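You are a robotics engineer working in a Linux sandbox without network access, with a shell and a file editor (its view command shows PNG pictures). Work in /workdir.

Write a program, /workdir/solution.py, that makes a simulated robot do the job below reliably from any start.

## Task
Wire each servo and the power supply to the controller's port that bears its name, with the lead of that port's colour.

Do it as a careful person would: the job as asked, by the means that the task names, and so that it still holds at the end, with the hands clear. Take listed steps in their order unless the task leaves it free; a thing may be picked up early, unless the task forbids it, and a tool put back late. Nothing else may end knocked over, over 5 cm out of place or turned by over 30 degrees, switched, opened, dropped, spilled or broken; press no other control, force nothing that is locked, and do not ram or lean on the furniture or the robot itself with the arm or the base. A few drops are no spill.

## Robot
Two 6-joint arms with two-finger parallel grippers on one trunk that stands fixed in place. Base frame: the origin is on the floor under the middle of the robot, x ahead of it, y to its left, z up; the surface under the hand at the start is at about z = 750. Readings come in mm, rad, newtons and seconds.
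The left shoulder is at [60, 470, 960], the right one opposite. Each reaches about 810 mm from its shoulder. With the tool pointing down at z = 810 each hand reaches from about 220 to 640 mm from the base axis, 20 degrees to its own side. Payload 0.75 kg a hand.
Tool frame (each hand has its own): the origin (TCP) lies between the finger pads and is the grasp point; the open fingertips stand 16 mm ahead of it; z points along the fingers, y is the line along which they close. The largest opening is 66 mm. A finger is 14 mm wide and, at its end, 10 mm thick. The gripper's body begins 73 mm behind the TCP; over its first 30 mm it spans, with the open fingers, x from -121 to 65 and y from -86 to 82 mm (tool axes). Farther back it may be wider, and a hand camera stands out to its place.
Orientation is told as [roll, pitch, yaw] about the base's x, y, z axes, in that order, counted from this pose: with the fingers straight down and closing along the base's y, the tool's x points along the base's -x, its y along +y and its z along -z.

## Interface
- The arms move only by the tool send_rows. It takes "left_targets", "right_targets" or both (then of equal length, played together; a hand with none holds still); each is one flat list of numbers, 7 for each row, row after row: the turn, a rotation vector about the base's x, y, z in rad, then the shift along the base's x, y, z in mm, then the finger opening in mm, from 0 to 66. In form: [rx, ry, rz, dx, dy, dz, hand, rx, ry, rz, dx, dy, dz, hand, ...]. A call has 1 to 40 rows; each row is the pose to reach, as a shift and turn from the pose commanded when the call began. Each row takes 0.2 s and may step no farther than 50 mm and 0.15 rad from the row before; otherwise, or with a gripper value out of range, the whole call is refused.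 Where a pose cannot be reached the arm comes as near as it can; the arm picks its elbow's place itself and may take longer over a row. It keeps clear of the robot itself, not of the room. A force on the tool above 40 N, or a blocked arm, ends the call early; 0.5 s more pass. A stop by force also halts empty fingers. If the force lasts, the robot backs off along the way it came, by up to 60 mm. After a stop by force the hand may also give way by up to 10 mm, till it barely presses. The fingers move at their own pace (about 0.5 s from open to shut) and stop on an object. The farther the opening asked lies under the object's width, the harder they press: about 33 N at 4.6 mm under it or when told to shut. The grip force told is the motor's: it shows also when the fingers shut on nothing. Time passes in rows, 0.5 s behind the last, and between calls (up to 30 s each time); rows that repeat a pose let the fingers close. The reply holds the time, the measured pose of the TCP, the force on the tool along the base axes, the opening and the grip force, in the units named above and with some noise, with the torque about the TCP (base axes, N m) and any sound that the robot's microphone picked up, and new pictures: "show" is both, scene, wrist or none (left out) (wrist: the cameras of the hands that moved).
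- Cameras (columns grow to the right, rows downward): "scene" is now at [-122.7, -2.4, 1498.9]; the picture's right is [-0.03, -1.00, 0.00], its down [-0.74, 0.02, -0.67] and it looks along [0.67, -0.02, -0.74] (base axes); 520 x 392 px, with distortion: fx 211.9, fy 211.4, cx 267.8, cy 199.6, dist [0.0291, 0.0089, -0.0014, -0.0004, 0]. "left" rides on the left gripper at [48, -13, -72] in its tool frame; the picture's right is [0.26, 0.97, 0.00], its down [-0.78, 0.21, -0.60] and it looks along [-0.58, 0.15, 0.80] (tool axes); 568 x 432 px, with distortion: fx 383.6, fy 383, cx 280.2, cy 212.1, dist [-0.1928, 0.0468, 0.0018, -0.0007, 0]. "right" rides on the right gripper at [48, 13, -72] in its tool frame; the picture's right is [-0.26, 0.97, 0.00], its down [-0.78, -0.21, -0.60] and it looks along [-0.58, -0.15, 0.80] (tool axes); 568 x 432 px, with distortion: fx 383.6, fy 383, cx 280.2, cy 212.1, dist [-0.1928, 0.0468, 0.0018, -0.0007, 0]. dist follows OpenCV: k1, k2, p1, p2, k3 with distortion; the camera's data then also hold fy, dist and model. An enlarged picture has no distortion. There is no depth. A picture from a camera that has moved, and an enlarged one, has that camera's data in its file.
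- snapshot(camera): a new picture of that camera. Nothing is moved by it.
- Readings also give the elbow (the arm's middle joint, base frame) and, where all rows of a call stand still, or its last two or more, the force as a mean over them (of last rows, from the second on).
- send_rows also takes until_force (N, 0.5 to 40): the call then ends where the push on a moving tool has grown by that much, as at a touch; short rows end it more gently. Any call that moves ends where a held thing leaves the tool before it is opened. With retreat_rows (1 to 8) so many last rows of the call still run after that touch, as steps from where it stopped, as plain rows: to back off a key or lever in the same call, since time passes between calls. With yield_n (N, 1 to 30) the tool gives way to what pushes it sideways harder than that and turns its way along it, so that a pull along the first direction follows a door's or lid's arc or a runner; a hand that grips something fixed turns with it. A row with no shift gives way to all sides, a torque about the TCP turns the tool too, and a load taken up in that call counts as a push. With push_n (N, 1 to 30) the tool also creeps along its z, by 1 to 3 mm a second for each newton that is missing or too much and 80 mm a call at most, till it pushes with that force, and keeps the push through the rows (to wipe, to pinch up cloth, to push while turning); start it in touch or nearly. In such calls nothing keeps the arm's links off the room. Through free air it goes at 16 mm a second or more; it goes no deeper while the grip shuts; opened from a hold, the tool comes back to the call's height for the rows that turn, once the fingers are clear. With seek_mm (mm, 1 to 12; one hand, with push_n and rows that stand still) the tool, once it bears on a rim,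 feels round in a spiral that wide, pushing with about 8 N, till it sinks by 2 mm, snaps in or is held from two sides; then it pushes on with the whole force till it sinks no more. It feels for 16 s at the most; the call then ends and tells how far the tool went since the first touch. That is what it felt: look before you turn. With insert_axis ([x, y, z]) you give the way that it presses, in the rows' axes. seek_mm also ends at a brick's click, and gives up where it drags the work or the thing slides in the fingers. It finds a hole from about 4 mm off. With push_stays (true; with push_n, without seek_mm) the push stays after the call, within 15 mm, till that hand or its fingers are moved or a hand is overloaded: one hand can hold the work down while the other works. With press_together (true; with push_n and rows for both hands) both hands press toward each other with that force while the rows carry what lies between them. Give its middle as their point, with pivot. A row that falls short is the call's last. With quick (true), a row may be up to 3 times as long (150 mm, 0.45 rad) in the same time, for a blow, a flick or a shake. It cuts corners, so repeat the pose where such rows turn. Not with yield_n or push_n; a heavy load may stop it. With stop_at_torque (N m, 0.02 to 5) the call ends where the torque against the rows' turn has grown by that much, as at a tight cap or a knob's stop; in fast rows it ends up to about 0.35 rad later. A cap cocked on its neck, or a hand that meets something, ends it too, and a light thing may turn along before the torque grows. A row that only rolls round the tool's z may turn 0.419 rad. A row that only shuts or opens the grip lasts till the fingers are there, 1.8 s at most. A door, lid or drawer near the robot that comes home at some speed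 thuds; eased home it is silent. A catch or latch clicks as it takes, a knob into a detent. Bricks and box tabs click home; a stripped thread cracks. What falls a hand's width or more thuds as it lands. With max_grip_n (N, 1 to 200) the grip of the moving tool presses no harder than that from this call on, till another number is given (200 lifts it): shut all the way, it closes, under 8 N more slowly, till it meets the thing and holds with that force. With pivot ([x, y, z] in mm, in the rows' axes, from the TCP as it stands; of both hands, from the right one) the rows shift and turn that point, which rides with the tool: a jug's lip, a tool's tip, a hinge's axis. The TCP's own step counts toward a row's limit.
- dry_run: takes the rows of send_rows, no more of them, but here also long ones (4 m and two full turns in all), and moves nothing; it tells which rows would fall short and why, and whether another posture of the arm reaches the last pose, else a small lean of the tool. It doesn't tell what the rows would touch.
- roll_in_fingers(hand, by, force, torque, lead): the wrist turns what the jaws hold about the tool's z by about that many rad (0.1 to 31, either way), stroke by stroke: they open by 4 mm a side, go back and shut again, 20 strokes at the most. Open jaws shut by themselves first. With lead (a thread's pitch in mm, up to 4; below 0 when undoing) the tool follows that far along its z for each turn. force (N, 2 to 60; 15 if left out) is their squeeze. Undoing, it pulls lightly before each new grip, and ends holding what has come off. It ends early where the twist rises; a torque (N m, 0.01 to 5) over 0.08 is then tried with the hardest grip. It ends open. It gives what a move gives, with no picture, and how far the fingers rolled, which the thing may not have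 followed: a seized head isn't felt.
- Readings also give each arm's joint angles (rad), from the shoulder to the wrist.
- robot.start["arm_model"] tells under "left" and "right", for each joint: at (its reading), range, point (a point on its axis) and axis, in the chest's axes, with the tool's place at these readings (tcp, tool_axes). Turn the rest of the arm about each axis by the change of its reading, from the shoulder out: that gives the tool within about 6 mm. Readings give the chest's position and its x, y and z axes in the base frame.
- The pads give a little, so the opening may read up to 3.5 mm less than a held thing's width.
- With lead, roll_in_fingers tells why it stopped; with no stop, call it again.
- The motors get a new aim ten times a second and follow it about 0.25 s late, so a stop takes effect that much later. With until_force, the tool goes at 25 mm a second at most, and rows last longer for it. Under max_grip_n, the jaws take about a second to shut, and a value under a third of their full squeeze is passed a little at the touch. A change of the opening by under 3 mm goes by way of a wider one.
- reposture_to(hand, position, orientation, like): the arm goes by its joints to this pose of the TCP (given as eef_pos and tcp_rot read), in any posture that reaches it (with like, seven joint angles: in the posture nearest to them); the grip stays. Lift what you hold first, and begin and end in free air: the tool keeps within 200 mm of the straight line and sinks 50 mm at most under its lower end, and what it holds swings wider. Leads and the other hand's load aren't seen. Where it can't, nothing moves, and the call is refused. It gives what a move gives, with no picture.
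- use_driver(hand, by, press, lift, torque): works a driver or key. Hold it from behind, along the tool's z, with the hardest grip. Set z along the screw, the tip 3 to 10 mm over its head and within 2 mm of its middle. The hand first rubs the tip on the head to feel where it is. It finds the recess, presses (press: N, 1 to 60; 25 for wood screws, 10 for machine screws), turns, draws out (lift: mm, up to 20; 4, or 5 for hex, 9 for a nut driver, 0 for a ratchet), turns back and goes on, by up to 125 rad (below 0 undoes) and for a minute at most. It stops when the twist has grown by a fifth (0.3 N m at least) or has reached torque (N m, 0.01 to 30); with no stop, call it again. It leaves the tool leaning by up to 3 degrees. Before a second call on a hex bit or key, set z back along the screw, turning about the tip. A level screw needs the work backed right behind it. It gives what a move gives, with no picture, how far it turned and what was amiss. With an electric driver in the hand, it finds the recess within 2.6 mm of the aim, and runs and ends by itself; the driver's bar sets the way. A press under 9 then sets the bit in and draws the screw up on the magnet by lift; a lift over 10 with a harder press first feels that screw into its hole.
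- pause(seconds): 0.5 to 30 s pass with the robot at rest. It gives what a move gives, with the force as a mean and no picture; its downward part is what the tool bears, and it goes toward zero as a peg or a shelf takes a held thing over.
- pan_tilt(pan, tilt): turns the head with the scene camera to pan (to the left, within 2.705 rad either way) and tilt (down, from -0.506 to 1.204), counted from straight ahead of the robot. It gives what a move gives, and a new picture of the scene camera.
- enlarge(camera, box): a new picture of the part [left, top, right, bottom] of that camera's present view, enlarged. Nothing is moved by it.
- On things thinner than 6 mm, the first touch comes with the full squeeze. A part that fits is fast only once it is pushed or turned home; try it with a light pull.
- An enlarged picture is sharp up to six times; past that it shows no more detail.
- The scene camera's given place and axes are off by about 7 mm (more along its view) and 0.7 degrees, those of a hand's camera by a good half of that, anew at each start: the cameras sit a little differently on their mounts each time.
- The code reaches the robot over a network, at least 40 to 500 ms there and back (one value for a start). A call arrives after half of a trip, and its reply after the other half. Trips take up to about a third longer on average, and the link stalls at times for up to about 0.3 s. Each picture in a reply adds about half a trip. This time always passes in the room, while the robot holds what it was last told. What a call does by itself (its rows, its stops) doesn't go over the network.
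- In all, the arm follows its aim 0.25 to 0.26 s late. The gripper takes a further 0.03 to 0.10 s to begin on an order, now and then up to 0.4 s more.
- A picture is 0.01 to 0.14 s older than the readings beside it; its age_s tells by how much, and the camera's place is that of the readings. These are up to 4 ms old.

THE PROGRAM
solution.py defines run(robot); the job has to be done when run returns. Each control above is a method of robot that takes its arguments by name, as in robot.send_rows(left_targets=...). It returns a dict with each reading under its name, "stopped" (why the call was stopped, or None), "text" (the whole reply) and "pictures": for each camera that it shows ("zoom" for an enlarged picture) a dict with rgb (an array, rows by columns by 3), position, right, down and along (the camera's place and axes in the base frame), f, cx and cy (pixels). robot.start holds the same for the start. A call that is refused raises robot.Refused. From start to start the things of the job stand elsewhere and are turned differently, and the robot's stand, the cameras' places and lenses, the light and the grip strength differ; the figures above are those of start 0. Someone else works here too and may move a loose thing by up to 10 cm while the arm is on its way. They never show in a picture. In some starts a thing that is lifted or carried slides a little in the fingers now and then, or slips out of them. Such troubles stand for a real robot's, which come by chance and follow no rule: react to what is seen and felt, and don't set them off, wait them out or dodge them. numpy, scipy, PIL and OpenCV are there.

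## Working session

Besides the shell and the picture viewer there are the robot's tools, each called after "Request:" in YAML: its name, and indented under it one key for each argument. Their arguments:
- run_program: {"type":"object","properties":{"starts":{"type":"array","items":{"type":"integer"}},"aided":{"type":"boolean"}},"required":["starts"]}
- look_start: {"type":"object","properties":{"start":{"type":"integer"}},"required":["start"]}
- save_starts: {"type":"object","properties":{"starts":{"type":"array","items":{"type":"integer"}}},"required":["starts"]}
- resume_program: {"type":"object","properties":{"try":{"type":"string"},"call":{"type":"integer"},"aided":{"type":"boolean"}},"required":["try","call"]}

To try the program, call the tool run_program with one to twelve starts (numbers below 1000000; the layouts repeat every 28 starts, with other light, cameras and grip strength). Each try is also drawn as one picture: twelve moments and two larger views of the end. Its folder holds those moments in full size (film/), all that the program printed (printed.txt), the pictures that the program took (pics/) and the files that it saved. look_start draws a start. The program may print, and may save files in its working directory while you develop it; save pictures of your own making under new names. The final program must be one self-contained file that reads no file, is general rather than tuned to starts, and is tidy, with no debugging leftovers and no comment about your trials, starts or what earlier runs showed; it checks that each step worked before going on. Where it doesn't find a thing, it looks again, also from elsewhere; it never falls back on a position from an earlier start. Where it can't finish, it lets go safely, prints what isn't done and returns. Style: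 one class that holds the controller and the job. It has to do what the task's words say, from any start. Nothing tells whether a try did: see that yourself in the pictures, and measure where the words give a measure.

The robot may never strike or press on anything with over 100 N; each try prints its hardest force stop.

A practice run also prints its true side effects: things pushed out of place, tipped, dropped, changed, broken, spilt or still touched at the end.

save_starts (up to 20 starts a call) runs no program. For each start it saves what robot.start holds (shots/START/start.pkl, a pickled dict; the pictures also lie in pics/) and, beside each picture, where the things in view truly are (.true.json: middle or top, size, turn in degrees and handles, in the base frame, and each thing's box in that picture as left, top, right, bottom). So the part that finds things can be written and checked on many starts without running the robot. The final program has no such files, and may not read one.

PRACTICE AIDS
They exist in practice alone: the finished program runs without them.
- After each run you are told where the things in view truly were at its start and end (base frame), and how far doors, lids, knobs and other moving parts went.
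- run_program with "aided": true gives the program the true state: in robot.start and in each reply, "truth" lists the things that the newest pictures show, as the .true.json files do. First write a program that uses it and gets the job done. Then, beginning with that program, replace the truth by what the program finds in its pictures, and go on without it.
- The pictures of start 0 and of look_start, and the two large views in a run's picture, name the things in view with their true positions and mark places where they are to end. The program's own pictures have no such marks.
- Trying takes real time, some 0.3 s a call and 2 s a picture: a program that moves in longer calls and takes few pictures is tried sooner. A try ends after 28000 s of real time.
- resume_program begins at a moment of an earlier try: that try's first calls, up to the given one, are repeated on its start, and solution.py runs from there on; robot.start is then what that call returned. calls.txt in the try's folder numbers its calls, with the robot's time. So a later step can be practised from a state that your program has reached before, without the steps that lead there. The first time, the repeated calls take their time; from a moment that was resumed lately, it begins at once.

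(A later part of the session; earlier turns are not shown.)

View /workdir/view/m.png

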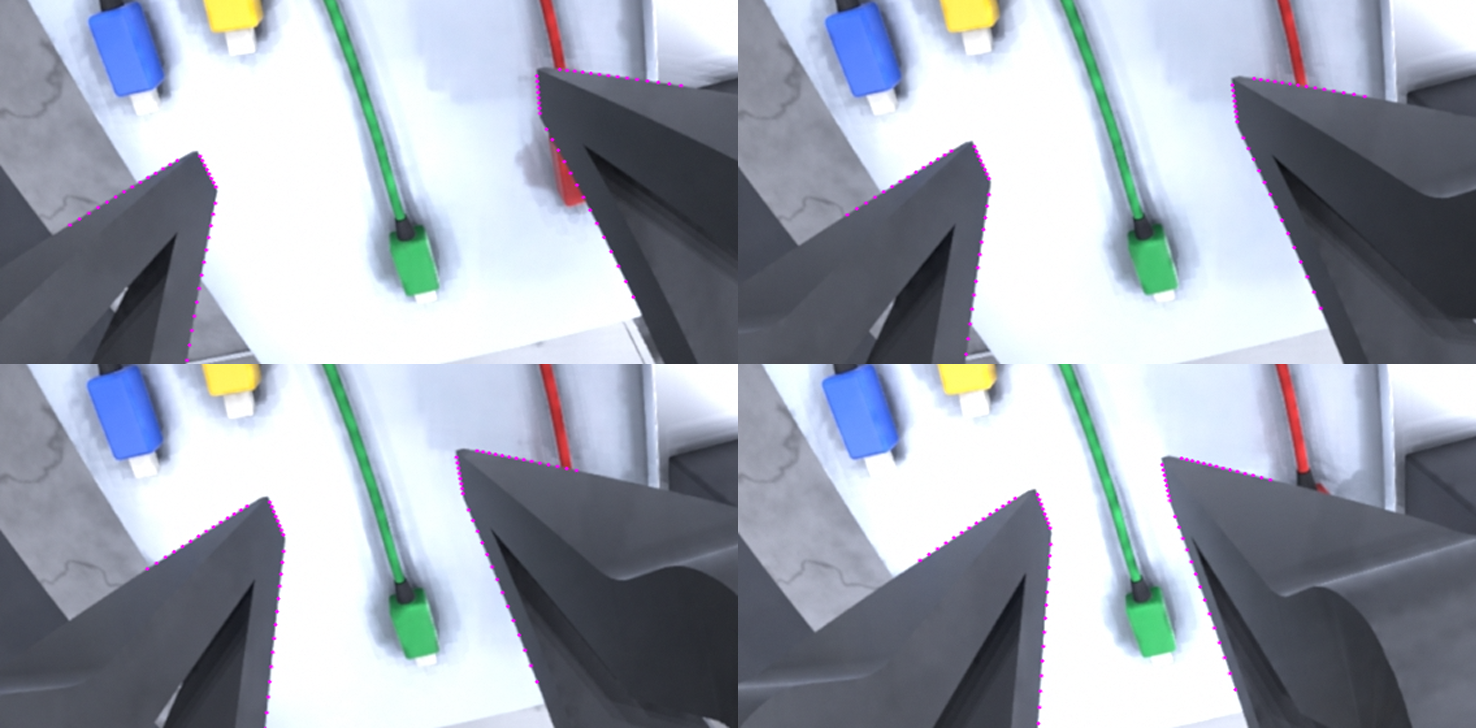

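View /workdir/view/m.png

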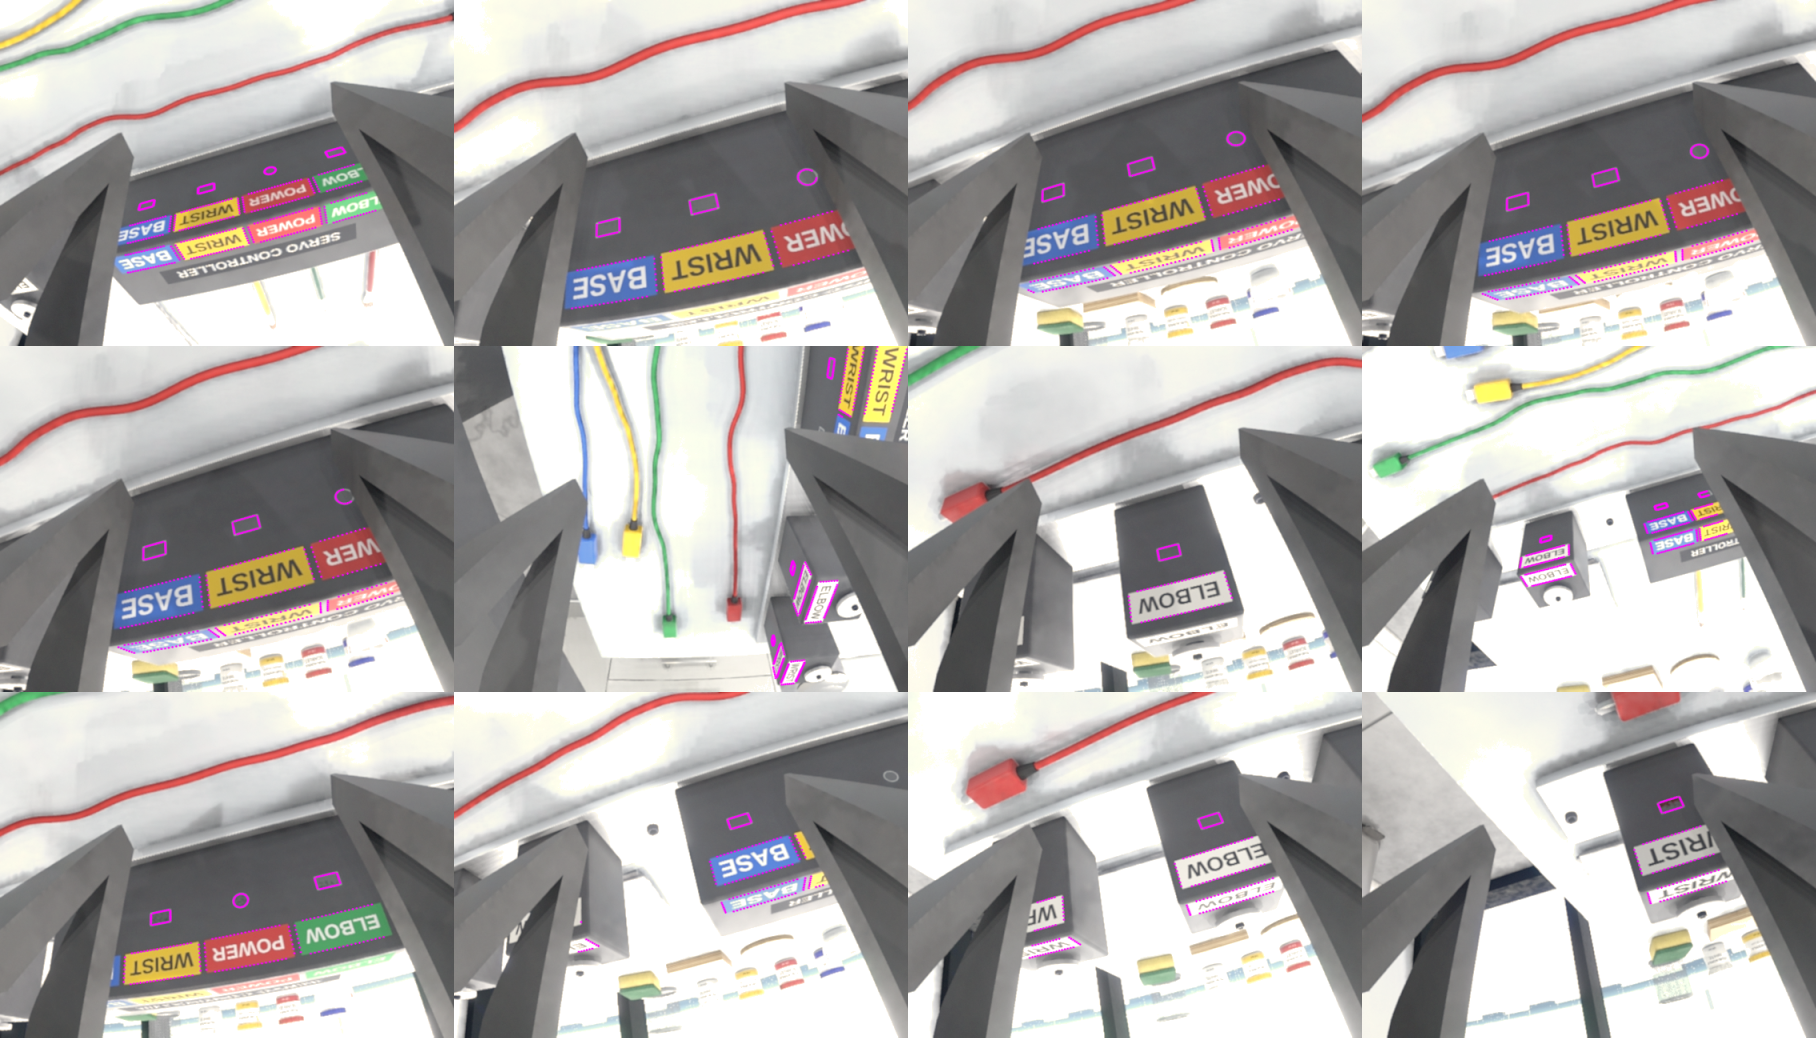

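```bash
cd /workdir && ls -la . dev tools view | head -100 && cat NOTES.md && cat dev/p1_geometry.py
```

```text
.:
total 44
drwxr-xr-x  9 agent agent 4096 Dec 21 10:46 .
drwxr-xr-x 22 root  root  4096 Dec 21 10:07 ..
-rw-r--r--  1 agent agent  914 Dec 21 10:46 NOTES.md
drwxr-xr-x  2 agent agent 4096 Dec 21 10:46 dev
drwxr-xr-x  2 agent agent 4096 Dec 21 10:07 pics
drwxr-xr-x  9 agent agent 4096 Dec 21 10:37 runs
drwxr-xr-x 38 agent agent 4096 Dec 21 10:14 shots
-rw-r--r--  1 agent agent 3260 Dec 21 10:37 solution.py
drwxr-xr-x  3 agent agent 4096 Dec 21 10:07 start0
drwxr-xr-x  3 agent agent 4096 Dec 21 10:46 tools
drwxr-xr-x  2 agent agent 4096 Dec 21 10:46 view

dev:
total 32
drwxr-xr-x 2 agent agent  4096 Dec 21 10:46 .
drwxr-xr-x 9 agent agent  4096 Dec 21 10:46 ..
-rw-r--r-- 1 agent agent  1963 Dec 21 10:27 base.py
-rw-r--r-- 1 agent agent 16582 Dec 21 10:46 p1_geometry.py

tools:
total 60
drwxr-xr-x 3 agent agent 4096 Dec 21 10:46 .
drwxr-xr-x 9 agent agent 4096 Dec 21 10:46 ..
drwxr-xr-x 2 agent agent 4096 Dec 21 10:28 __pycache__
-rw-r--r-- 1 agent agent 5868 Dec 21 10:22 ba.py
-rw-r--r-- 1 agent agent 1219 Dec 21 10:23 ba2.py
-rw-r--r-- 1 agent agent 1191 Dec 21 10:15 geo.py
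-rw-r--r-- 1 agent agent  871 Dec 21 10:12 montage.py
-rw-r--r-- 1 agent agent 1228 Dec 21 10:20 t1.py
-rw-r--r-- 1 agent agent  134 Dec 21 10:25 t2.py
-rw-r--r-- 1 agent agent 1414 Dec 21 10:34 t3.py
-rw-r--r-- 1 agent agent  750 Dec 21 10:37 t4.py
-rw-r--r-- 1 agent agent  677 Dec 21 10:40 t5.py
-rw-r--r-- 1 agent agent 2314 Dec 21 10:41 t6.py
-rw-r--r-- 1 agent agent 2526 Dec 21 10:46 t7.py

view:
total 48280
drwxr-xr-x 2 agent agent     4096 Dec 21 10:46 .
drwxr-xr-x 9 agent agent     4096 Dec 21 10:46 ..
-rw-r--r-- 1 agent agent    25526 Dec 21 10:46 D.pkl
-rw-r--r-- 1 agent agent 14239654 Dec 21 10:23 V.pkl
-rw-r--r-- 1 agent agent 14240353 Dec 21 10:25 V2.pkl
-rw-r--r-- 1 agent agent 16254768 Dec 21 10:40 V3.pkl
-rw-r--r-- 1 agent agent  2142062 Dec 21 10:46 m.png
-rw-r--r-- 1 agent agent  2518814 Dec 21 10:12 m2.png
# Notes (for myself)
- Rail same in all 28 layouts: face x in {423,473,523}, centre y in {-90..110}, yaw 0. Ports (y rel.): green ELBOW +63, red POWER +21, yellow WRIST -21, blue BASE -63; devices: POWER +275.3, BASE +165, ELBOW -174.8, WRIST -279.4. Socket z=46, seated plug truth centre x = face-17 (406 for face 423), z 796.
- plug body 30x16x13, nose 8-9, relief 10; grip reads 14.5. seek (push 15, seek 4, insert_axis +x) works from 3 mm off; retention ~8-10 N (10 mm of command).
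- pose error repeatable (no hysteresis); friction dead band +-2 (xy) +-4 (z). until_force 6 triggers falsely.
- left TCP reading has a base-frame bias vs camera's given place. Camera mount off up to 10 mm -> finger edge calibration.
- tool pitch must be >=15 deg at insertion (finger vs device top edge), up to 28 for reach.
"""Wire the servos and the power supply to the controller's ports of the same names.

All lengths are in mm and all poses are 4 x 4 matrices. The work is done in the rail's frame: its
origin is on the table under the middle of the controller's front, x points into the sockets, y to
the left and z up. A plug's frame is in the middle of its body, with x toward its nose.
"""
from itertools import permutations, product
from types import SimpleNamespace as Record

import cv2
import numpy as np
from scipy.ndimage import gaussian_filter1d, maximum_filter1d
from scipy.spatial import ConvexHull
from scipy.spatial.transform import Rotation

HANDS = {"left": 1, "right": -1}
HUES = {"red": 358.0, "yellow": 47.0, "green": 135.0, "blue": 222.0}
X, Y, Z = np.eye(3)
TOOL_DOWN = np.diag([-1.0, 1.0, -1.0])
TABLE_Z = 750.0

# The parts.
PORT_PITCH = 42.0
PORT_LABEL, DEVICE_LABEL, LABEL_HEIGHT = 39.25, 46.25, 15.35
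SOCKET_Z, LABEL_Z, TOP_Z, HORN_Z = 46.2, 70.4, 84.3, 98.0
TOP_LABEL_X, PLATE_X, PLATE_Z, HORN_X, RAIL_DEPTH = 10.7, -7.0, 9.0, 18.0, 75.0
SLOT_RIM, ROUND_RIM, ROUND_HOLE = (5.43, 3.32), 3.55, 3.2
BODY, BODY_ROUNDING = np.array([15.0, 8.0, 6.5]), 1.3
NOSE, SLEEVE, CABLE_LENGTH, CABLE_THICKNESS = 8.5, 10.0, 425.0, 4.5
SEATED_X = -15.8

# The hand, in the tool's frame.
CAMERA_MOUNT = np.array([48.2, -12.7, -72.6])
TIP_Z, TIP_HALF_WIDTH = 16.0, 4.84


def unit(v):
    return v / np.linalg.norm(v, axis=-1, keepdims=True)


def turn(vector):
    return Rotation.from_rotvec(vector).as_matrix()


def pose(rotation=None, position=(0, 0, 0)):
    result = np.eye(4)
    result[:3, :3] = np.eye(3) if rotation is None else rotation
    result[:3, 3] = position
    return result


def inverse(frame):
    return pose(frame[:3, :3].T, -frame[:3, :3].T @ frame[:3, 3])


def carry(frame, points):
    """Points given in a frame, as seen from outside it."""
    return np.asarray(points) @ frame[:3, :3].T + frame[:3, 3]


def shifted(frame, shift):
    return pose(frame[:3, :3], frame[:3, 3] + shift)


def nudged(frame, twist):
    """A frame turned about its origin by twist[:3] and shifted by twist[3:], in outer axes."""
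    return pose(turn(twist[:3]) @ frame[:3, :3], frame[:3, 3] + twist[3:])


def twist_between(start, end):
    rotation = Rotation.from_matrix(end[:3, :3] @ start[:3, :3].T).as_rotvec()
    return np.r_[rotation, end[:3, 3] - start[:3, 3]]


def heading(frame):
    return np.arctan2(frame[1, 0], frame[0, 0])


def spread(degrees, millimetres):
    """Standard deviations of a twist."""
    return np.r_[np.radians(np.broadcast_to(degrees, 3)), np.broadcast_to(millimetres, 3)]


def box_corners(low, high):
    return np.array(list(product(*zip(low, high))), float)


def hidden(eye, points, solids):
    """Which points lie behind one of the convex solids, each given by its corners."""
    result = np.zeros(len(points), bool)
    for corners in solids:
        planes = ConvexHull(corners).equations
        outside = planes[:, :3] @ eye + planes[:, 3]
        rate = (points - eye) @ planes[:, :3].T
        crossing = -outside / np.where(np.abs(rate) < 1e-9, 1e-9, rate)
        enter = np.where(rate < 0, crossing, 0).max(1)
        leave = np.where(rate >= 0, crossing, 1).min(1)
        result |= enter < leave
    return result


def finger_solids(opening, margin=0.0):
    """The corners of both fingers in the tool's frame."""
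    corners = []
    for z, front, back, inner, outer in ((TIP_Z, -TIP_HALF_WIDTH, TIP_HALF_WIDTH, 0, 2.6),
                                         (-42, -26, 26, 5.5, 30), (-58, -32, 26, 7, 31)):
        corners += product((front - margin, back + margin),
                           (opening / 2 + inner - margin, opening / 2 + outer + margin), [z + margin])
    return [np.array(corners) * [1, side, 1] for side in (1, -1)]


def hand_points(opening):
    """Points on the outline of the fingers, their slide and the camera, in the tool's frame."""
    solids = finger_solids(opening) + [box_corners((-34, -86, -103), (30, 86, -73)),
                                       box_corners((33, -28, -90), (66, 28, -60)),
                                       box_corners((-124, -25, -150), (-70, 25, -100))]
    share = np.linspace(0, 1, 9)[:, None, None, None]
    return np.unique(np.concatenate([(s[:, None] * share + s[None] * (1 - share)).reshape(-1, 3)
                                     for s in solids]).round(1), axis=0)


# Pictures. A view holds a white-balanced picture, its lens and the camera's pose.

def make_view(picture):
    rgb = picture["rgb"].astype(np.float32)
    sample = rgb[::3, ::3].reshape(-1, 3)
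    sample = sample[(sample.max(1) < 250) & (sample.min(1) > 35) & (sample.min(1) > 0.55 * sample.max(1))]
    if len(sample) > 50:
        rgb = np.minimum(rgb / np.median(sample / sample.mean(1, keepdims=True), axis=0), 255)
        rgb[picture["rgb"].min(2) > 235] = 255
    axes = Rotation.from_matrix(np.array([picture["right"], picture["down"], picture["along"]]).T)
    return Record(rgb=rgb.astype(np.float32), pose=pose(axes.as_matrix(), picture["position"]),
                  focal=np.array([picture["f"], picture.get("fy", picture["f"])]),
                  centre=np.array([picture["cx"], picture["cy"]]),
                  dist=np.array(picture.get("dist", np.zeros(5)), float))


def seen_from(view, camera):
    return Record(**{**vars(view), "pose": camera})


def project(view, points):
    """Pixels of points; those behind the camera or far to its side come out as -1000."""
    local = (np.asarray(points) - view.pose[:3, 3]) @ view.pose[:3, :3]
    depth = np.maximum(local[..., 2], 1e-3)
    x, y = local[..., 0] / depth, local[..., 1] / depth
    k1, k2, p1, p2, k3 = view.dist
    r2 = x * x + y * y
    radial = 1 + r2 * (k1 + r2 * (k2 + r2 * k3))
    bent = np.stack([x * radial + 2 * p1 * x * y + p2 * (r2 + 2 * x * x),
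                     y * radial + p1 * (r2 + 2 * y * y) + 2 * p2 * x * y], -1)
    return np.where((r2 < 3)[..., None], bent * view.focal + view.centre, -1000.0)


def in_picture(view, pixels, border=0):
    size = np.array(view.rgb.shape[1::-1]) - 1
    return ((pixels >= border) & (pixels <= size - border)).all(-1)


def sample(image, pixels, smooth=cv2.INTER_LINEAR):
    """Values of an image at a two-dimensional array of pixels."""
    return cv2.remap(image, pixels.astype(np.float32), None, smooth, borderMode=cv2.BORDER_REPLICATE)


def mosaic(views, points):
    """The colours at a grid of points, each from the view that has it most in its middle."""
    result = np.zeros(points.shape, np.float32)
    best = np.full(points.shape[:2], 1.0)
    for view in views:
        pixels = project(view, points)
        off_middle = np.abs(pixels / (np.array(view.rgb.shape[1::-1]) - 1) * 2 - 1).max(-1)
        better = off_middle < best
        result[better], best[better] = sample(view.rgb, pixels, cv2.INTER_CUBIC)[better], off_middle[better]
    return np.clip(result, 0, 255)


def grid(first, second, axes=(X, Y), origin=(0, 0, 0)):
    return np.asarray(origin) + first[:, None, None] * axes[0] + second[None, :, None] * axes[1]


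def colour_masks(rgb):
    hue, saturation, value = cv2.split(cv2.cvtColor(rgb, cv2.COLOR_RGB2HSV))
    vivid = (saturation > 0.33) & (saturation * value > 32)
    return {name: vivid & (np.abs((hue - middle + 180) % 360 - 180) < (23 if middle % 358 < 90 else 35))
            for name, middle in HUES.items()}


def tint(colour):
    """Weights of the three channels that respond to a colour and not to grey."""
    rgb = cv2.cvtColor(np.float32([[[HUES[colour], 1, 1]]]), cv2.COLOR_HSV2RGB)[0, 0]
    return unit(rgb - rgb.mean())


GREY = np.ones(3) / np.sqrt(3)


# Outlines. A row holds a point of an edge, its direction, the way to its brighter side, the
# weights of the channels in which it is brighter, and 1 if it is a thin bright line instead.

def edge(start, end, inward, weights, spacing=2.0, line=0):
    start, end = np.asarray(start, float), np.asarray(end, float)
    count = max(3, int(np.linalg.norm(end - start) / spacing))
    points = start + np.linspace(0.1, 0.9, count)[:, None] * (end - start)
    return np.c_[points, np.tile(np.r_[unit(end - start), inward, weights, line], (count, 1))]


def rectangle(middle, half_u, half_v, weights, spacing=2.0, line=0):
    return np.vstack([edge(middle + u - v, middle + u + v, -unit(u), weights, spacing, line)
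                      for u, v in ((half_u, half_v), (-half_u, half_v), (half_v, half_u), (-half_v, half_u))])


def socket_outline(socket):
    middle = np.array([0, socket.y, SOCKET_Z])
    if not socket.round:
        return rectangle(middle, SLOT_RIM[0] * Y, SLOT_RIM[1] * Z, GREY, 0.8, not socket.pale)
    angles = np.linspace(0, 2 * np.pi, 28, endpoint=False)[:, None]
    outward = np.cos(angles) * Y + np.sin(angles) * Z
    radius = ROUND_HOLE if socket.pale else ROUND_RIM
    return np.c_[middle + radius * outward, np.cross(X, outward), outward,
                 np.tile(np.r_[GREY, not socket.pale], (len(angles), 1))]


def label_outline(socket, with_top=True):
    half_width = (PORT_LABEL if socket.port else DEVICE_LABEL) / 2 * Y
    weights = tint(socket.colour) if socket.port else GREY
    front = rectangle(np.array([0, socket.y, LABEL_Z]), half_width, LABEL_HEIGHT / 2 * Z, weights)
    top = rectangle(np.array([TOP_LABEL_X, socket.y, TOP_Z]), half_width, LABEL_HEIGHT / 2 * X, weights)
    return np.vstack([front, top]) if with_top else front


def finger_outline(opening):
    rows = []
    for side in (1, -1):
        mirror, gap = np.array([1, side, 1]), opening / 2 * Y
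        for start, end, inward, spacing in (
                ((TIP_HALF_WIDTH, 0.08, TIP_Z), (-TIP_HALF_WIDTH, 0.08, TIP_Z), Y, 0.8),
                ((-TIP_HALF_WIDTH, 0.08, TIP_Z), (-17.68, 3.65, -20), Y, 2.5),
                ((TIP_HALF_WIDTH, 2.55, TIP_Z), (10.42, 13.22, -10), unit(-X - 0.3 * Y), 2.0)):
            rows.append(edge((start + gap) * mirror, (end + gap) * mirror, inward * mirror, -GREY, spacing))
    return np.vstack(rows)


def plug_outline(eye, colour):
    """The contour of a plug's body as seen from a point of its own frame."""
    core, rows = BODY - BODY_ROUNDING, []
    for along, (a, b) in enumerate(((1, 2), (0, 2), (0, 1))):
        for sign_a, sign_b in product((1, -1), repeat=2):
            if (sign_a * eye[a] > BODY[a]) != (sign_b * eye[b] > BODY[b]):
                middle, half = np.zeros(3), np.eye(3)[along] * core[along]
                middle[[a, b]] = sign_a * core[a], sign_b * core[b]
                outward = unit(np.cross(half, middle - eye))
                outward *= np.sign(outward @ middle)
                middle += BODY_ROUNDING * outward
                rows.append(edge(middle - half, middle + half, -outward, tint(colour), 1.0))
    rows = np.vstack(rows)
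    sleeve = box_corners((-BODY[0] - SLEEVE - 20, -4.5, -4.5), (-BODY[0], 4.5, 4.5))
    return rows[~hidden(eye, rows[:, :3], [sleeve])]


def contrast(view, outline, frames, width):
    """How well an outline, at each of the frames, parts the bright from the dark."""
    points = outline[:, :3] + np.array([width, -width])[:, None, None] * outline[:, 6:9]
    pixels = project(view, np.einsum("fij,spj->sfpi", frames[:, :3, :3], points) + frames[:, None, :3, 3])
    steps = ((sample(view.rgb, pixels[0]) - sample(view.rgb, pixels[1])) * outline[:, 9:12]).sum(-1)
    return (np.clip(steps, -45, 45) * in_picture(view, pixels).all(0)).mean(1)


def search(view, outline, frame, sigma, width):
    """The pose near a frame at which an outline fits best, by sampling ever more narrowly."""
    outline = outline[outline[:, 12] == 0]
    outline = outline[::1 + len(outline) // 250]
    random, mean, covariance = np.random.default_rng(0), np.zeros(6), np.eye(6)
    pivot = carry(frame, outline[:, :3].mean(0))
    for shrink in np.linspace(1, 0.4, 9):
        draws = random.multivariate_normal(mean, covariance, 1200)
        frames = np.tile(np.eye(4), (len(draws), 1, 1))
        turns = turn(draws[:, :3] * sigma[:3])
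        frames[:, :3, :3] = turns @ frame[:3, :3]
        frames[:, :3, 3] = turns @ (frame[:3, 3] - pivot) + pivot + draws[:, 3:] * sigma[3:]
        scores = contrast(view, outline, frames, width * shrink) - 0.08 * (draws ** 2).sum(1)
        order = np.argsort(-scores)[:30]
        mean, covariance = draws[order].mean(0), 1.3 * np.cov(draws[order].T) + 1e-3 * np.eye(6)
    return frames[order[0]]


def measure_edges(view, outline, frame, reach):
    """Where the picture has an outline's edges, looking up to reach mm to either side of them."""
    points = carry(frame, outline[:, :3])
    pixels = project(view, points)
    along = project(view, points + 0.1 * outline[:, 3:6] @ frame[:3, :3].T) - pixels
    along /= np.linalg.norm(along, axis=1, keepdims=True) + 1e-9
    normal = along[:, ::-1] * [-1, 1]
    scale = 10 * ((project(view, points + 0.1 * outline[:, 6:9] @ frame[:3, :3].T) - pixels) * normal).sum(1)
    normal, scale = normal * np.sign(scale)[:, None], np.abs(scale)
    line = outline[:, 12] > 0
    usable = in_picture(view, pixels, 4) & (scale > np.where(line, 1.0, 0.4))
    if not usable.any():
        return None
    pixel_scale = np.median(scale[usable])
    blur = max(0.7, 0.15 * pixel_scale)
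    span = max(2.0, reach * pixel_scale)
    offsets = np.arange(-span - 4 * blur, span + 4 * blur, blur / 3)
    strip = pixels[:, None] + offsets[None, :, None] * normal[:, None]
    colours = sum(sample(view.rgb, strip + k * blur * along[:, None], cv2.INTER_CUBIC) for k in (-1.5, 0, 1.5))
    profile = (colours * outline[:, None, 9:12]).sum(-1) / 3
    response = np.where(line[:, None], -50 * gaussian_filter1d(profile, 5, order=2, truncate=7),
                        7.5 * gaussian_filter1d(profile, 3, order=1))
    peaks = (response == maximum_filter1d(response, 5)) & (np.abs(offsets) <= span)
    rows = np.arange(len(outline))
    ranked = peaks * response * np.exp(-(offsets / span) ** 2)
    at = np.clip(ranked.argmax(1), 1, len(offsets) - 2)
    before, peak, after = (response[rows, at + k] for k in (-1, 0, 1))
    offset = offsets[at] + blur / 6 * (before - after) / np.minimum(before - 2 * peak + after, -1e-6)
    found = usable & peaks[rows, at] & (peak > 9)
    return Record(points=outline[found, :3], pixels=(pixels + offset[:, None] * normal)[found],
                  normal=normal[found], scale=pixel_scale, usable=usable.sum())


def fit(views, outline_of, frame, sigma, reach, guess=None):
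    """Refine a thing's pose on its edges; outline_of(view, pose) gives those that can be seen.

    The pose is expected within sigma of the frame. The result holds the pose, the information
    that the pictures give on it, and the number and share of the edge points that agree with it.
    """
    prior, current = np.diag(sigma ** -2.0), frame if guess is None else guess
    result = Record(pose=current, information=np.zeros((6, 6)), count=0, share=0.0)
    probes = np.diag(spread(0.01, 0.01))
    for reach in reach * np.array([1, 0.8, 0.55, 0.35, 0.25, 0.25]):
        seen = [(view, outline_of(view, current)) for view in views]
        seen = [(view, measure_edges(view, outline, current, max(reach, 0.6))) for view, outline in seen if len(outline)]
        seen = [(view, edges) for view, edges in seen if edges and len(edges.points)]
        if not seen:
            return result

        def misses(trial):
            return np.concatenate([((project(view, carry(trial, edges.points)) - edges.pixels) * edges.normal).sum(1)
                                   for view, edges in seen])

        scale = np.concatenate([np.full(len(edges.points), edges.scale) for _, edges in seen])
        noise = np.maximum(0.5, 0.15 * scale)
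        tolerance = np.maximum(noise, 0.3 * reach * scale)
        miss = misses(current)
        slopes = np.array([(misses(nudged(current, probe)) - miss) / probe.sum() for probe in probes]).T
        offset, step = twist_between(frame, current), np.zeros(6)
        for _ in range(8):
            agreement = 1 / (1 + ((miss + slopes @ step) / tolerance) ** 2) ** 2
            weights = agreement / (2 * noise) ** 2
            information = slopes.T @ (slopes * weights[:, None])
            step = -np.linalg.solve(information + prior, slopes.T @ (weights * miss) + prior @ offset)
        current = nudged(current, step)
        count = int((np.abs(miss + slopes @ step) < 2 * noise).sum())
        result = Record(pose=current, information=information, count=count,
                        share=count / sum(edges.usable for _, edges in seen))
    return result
```

```bash
cd /workdir && cat dev/base.py && cat tools/t7.py && cat tools/t3.py && cat tools/montage.py && cat solution.py
```

```text
import numpy as np, cv2, pickle, os, time
from scipy.spatial.transform import Rotation as Rot
R0=np.diag([-1.,1,-1])
def rpy(r,p,y): return Rot.from_euler('xyz',[r,p,y]).as_matrix()@R0
class B:
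    def __init__(s,robot):
        s.r=robot; s.last=robot.start; s.grip={h:robot.start[h+'_grip_width'] for h in('left','right')}; s.log=[]
    def pose(s,h): return np.array(s.last[h+'_eef_pos'],float), rpy(*s.last[h+'_tcp_rot'])
    def rec(s,tag,r):
        s.log.append((tag,r)); return r
    def save(s): pickle.dump(s.log,open('log.pkl','wb'))
    def rows(s,h,rows,tag='',**k):
        r=s.r.send_rows(**{h+'_targets':[float(x) for row in rows for x in row]},**k); s.last=r; s.grip[h]=rows[-1][6]; s.rec(tag,r); return r
    def rel(s,h,d=(0,0,0),w=(0,0,0),g=None,step=35,hold=0,n=None,**k):
        d=np.array(d,float); w=np.array(w,float); g=s.grip[h] if g is None else g
        n=n or max(1,int(np.ceil(max(np.linalg.norm(d)/step,np.linalg.norm(w)/0.12))))
        rows=[[*(w*i/n),*(d*i/n),min(g,66)] for i in range(1,n+1)]; rows+= [rows[-1]]*hold
        return s.rows(h,rows,**k)
    def go(s,h,p,R,g=None,it=1,**k):
        for i in range(it):
            p0,Rc=s.pose(h)
            r=s.rel(h,np.array(p)-p0,Rot.from_matrix(R@Rc.T).as_rotvec(),g,**k)
        s.st(h,p)
        return r
    def st(s,h,t=''):
        r=s.last; print(h,t,'t',r['clock'],r[h+'_eef_pos'],r[h+'_tcp_rot'],'F',r[h+'_wrist_force'],'g',r[h+'_grip_width'],r[h+'_grasp_force'],'q',r[h+'_joint angles'],r['stopped'])
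    def snap(s,c,tag=''):
        r=s.r.snapshot(camera=c); s.rec(tag,r); return r
    def zoom(s,c,box,tag=''):
        r=s.r.enlarge(camera=c,box=[int(b) for b in box]); s.rec(tag,r); return r
def pr(*a): print(*a,file=open('out.txt','a'))
B.st=lambda s,h,t='': pr(h,t,'t',s.last['clock'],s.last[h+'_eef_pos'],s.last[h+'_tcp_rot'],'F',s.last[h+'_wrist_force'],'g',s.last[h+'_grip_width'],s.last[h+'_grasp_force'],'q',s.last[h+'_joint angles'],s.last['stopped'])
import sys; sys.path.insert(0,'tools'); sys.path.insert(0,'dev')
import pickle, time
from p1_geometry import *
from montage import montage
np.set_printoptions(precision=2,suppress=True,linewidth=170)
def mk(y,c,port,pale=False): return Record(y=y,colour=c,port=port,round=c=='red',pale=pale)
S=[mk(63,'green',1),mk(21,'red',1),mk(-21,'yellow',1),mk(-63,'blue',1),mk(275.3,'red',0,True),mk(165,'blue',0),mk(-174.8,'green',0),mk(-279.4,'yellow',0)]
def draw(view,pts,im=None,col=(255,0,255)):
    if im is None: im=(255*(view.rgb[...,::-1]/255)**.7).astype(np.uint8).copy()
    for u in project(view,pts): cv2.circle(im,(int(u[0]*16),int(u[1]*16)),11,col,-1,cv2.LINE_AA,4)
    return im
def rd2pose(rd,h): return pose(Rotation.from_euler('xyz',rd[h+'_tcp_rot']).as_matrix()@TOOL_DOWN,rd[h+'_eef_pos'])
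def railfit(view,mount,g,guess_sigma,held=None):
    tool=view.pose@inverse(mount); piv=tool[:3,3]
    def outl(v,fr):
        eye=carry(inverse(fr),v.pose[:3,3]); top=np.degrees(np.arctan2(eye[2]-TOP_Z,-eye[0]+10))>16
        o=np.vstack([label_outline(s,top) for s in S]+[socket_outline(s) for s in S])
        o[:,:3]-=piv
        return o
    fr=pose(None,piv)
    def outl2(v,fr):
        o=outl(v,fr@pose(None,-piv)); P=carry(fr,o[:,:3])
        return o[in_picture(v,project(v,P))&~hidden(v.pose[:3,3],P,[carry(tool,s) for s in finger_solids(g,1.0)])]
    gs=search(view,outl2(view,fr),fr,guess_sigma,3.5)
    r=fit([view],outl2,fr,guess_sigma,2.5,gs)
    return r,inverse(r.pose@pose(None,-piv))@tool,tool,carry(r.pose,outl2(view,r.pose)[:,:3])
if __name__=='__main__':
    base=pose(None,[-423,-10,-750]); D=[]; ims=[]
    for run in('009_start0','005_start0'):
        log=pickle.load(open(f'runs/{run}/log.pkl','rb'))
        for k,(t,r) in enumerate(log):
            if t.startswith('rail') and 'right' in r['pictures']:
                v=make_view(r['pictures']['right']); rd=log[k-1][1]
                nom=inverse(rd2pose(rd,'right'))@v.pose; nom[:3,3]=[48.2,12.7,-72.6]; mount=pose(nom[:3,:3],[42.89,10.78,-68.34])
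                read=base@v.pose@inverse(nom); v.pose=base@v.pose
                t0=time.time(); f,true,tool,P=railfit(v,mount,66,spread(3,9))
                tw=twist_between(read,true); D.append((read,true,f)); ims.append(draw(v,P))
                print(t,f.count,round(f.share,2),np.degrees(tw[:3]),tw[3:],'sd',(np.sqrt(np.diag(np.linalg.inv(f.information)))*[57,57,57,1,1,1]),round(time.time()-t0,1))
    pickle.dump(D,open('view/D.pkl','wb')); montage(ims[7::2][:12],'view/m.png',4,0.8)
from ba import *
V,raw,m=pickle.load(open('view/V2.pkl','rb'))
log=pickle.load(open('runs/005_start0/log.pkl','rb')); st=pickle.load(open('shots/0/start.pkl','rb'))
R0=np.diag([-1.,1,-1]); J=[0,1,3,4,5,6]
def fk(h,q):
    a=st['arm_model'][h]; R=np.eye(3); t=np.zeros(3); P=[];A=[]
    for i,j in enumerate(J):
        ax=np.array(a['axis'][j]); ax/=np.linalg.norm(ax); p=np.array(a['point'][j]); P.append(R@p+t+[0,0,960]); A.append(R@ax)
        D=Rot.from_rotvec(ax*(q[i]-a['at'][j])).as_matrix(); t=t+R@(p-D@p); R=R@D
    return R@a['tcp']+t+[0,0,960],R@np.array(a['tool_axes']).T,np.array(P),np.array(A)
if __name__=='__main__':
  D=[];k=4
  for i,(t,r) in enumerate(log):
    if t=='rail':
        h=list(r['pictures'])[0]; rd=log[i-1][1]; q=np.array(rd[h+'_joint angles'])[J]; p,R,P,A=fk(h,q)
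        Rr=Rot.from_euler('xyz',rd[h+'_tcp_rot']).as_matrix()@R0
        _,_,Rc,c=cam(V[k]); _,_,Rq,cq=cam(raw[k]); k+=1
        mount=Rr.T@(cq+[424.6,10,750]-rd[h+'_eef_pos'])
        print(h,p-rd[h+'_eef_pos'],np.degrees(Rot.from_matrix(R@Rr.T).as_rotvec()),mount)
        D.append((h,q,P,A,p,np.degrees(Rot.from_matrix(Rc.T@Rq).as_rotvec()),c-cq,cq+[424.6,10,750],Rr))
  for h in('left','right'):
    for d in D:
        if d[0]==h:
            _,q,P,A,p,w,dt,c,Rr=d
            Jm=np.r_[np.cross(A,c-P).T,A.T]
            print(h,q,'dq deg',np.degrees(np.linalg.solve(Jm,np.r_[dt+[-1.5,1,2.7],np.radians(w)])))
import sys, cv2, numpy as np
def montage(files, out, cols=3, scale=1.0, crop=None, label=True):
    ims=[]
    for f in files:
        im=cv2.imread(f) if isinstance(f,str) else f
        if crop: im=im[crop[1]:crop[3],crop[0]:crop[2]]
        if scale!=1: im=cv2.resize(im,None,fx=scale,fy=scale,interpolation=cv2.INTER_CUBIC if scale>1 else cv2.INTER_AREA)
        im=im.copy()
        if label and isinstance(f,str): cv2.putText(im,f[-28:],(3,12),0,0.4,(0,255,255),1)
        ims.append(im)
    h=max(i.shape[0] for i in ims); w=max(i.shape[1] for i in ims)
    rows=(len(ims)+cols-1)//cols
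    M=np.zeros((rows*h,cols*w,3),np.uint8)
    for k,i in enumerate(ims):
        M[(k//cols)*h:(k//cols)*h+i.shape[0],(k%cols)*w:(k%cols)*w+i.shape[1]]=i
    cv2.imwrite(out,M)
if __name__=='__main__':
    montage(sys.argv[4:],sys.argv[1],int(sys.argv[2]),float(sys.argv[3]))
import numpy as np, cv2, pickle, os, time
from scipy.spatial.transform import Rotation as Rot
R0=np.diag([-1.,1,-1])
def rpy(r,p,y): return Rot.from_euler('xyz',[r,p,y]).as_matrix()@R0
class B:
    def __init__(s,robot):
        s.r=robot; s.last=robot.start; s.grip={h:robot.start[h+'_grip_width'] for h in('left','right')}; s.log=[]
    def pose(s,h): return np.array(s.last[h+'_eef_pos'],float), rpy(*s.last[h+'_tcp_rot'])
    def rec(s,tag,r):
        s.log.append((tag,r)); return r
    def save(s): pickle.dump(s.log,open('log.pkl','wb'))
    def rows(s,h,rows,tag='',**k):
        r=s.r.send_rows(**{h+'_targets':[float(x) for row in rows for x in row]},**k); s.last=r; s.grip[h]=rows[-1][6]; s.rec(tag,r); return r
    def rel(s,h,d=(0,0,0),w=(0,0,0),g=None,step=35,hold=0,n=None,**k):
        d=np.array(d,float); w=np.array(w,float); g=s.grip[h] if g is None else g
        n=n or max(1,int(np.ceil(max(np.linalg.norm(d)/step,np.linalg.norm(w)/0.12))))
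        rows=[[*(w*i/n),*(d*i/n),min(g,66)] for i in range(1,n+1)]; rows+= [rows[-1]]*hold
        return s.rows(h,rows,**k)
    def go(s,h,p,R,g=None,it=1,**k):
        for i in range(it):
            p0,Rc=s.pose(h)
            r=s.rel(h,np.array(p)-p0,Rot.from_matrix(R@Rc.T).as_rotvec(),g,**k)
        s.st(h,p)
        return r
    def st(s,h,t=''):
        r=s.last; print(h,t,'t',r['clock'],r[h+'_eef_pos'],r[h+'_tcp_rot'],'F',r[h+'_wrist_force'],'g',r[h+'_grip_width'],r[h+'_grasp_force'],'q',r[h+'_joint angles'],r['stopped'])
    def snap(s,c,tag=''):
        r=s.r.snapshot(camera=c); s.rec(tag,r); return r
    def zoom(s,c,box,tag=''):
        r=s.r.enlarge(camera=c,box=[int(b) for b in box]); s.rec(tag,r); return r
def pr(*a): print(*a,file=open('out.txt','a'))
B.st=lambda s,h,t='': pr(h,t,'t',s.last['clock'],s.last[h+'_eef_pos'],s.last[h+'_tcp_rot'],'F',s.last[h+'_wrist_force'],'g',s.last[h+'_grip_width'],s.last[h+'_grasp_force'],'q',s.last[h+'_joint angles'],s.last['stopped'])
def run(robot):
    b=B(robot)
    b.go('left',[300,400,1000],rpy(0,0,0))
    h='right'
    def look(tag):
        b.last=b.rec('rd',robot.pause(seconds=0.5)); b.snap(h,tag)
    for P,R in (([360,20,880],rpy(0,0,0)),([385,-10,815],rpy(0,-.35,0))):
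        b.go(h,P,R); b.snap(h,'rail0'); look('rail1'); look('rail2')
        for d in ([0,0,30],[0,0,-20],[0,-30,0],[0,20,0],[-30,0,0]):
            b.rel(h,d); b.rel(h,-np.array(d)); look('rail'+str(d))
    for P,R in (([330,-60,900],rpy(0,-.3,-.8)),([340,60-100,900],rpy(0,0,-1.3)),([340,-200,900],rpy(0,-.3,1.0)),([360,-165,815],rpy(0,-.3,0)),([360,-270,815],rpy(0,-.3,0)),([300,-100,950],rpy(0,0,0))):
        b.go(h,P,R); look('rail')
    b.go(h,[330,-200,850],rpy(0,0,-1.57))
    for g in (66,50,36,24,12,0):
        b.rel(h,g=g,hold=2); b.st(h); b.snap(h,'finger')
    E=Rot.from_rotvec(np.radians([3.1,.7,-3])).as_matrix()
    for lean in (0,.15,.3,.45,-.3,0):
        R=E.T@rpy(lean,0,-1.57)
        b.go(h,[345,-180,790],R,it=2)
        b.rel(h,[0,0,-35],n=18,until_force=6); b.st(h,lean); b.snap(h,'touch'); b.rel(h,[0,0,25])
    for pitch in (-.25,-.5):
        R=E.T@rpy(0,pitch,-1.57)
        b.go(h,[345,-180,790],R,it=2)
        b.rel(h,[0,0,-35],n=18,until_force=6); b.st(h,pitch); b.snap(h,'touch'); b.rel(h,[0,0,25])
    b.save()
```

View /workdir/start0/pics/000_scene.png

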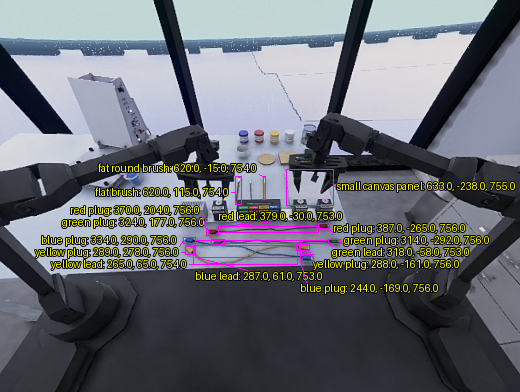

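```bash
cd /workdir && ls runs runs/* | head -120; python3 - <<'E'
import pickle,json
st=pickle.load(open('shots/0/start.pkl','rb'))
print(st.keys())
print(json.dumps(st['arm_model'])[:1800])
print({k:v for k,v in st['pictures']['scene'].items() if k!='rgb'})
import glob
print(glob.glob('shots/0/*'),glob.glob('shots/0/*/*'))
E
```

```text
runs:
002_start1
004_start0
005_start0
006_start0
007_start0
008_start0
009_start0

runs/002_start1:
pics

runs/004_start0:
calls.txt
film
film.png
log.pkl
pics
printed.txt
solution.py

runs/005_start0:
calls.txt
film
film.png
log.pkl
pics
printed.txt
solution.py

runs/006_start0:
calls.txt
film
film.png
log.pkl
out.txt
pics
printed.txt
solution.py

runs/007_start0:
calls.txt
film
film.png
log.pkl
out.txt
pics
printed.txt
solution.py

runs/008_start0:
calls.txt
film
film.png
log.pkl
out.txt
pics
printed.txt
solution.py

runs/009_start0:
calls.txt
film
film.png
log.pkl
out.txt
pics
printed.txt
solution.py
dict_keys(['stopped', 'text', 'clock', 'left_eef_pos', 'left_tcp_rot', 'left_wrist_force', 'left_ft_torque', 'left_grip_width', 'left_grasp_force', 'left_joint angles', 'left_elbow', 'right_eef_pos', 'right_tcp_rot', 'right_wrist_force', 'right_ft_torque', 'right_grip_width', 'right_grasp_force', 'right_joint angles', 'right_elbow', 'chest position', 'chest axes', 'head pan, tilt', 'pictures', 'arm_model'])
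{"left": {"at": [0.88837, 0.18832, 0.0, 1.41948, 0.0014, 1.54915, 0.88471], "range": [[-3.05433, 3.05433], [-1.81514, 1.22173], [0.0, 0.0], [0.03491, 3.10669], [-3.05433, 3.05433], [-1.8326, 2.19911], [-3.05433, 3.05433]], "point": [[60.0, 470.0, -48.0], [60.0, 470.0, 0.0], [60.0, 470.0, 0.0], [132.3, 381.0, 283.6], [258.3, 225.9, 276.2], [321.4, 148.3, 272.5], [320.2, 149.5, 167.7]], "axis": [[0.0, 0.0, -1.0], [0.7761, 0.6306, 0.0], [0.0, 0.0, 0.0], [0.7761, 0.6306, 0.0], [-0.6302, 0.7756, 0.037], [0.7761, 0.6307, -0.0014], [0.0108, -0.011, 0.9999]], "slides": [false, false, false, false, false, false, false], "tcp": [319.3, 150.5, 72.7], "tool_axes": [[-0.9999, 0.0029, 0.01], [0.003, 0.9999, 0.0109], [-0.01, 0.011, -0.9999]]}, "right": {"at": [0.88855, 0.18117, 0.0, 1.34513, -0.00087, 1.62944, 0.88279], "range": [[-3.05433, 3.05433], [-1.81514, 1.22173], [0.0, 0.0], [0.03491, 3.10669], [-3.05433, 3.05433], [-1.8326, 2.19911], [-3.05433, 3.05433]], "point": [[60.0, -470.0, -48.1], [60.0, -470.0, 0.0], [60.0, -470.0, 0.0], [131.0, -382.6, 284.4], [257.0, -227.5, 293.3], [320.0, -150.0, 297.7], [319.1, -151.2, 193.0]], "axis": [[0.0, 0.0, 1.0], [-0.7761, 0.6306, 0.0], [0.0, 0.0, 0.0], [-0.7761, 0.6306, 0.0], [0.6299, 0.7754, 0.0444], [-0.7761, 0.6306, -0.0009], [-0.0083, -0.0117, -0.9999]], "slides": [false, false, false, false, false, false, false], "tcp": [318.4, -152.3, 98.0], "tool_axes": [[-1.0, -0.0049, 0.0075], [-0.005, 0.9999, -0.0116], [-0.0075, -0.0116, -0.9999]]}}
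{'position': array([-122.7,   -2.4, 1498.9]), 'right': array([-0.028 , -0.9996,  0.    ]), 'down': array([-0.7424,  0.0208, -0.6696]), 'along': array([ 0.6694, -0.0188, -0.7427]), 'f': 211.9, 'cx': 267.8, 'cy': 199.6, 'fy': 211.4, 'dist': array([ 0.0291,  0.0089, -0.0014, -0.0004,  0.    ]), 'model': 'radial', 'age_s': 0.043}
['shots/0/start.pkl', 'shots/0/pics'] ['shots/0/pics/000_scene.png', 'shots/0/pics/000_left.json', 'shots/0/pics/000_left.png', 'shots/0/pics/000_scene.json', 'shots/0/pics/000_scene.true.json', 'shots/0/pics/000_right.true.json', 'shots/0/pics/000_right.png', 'shots/0/pics/000_left.true.json', 'shots/0/pics/000_right.json']
```

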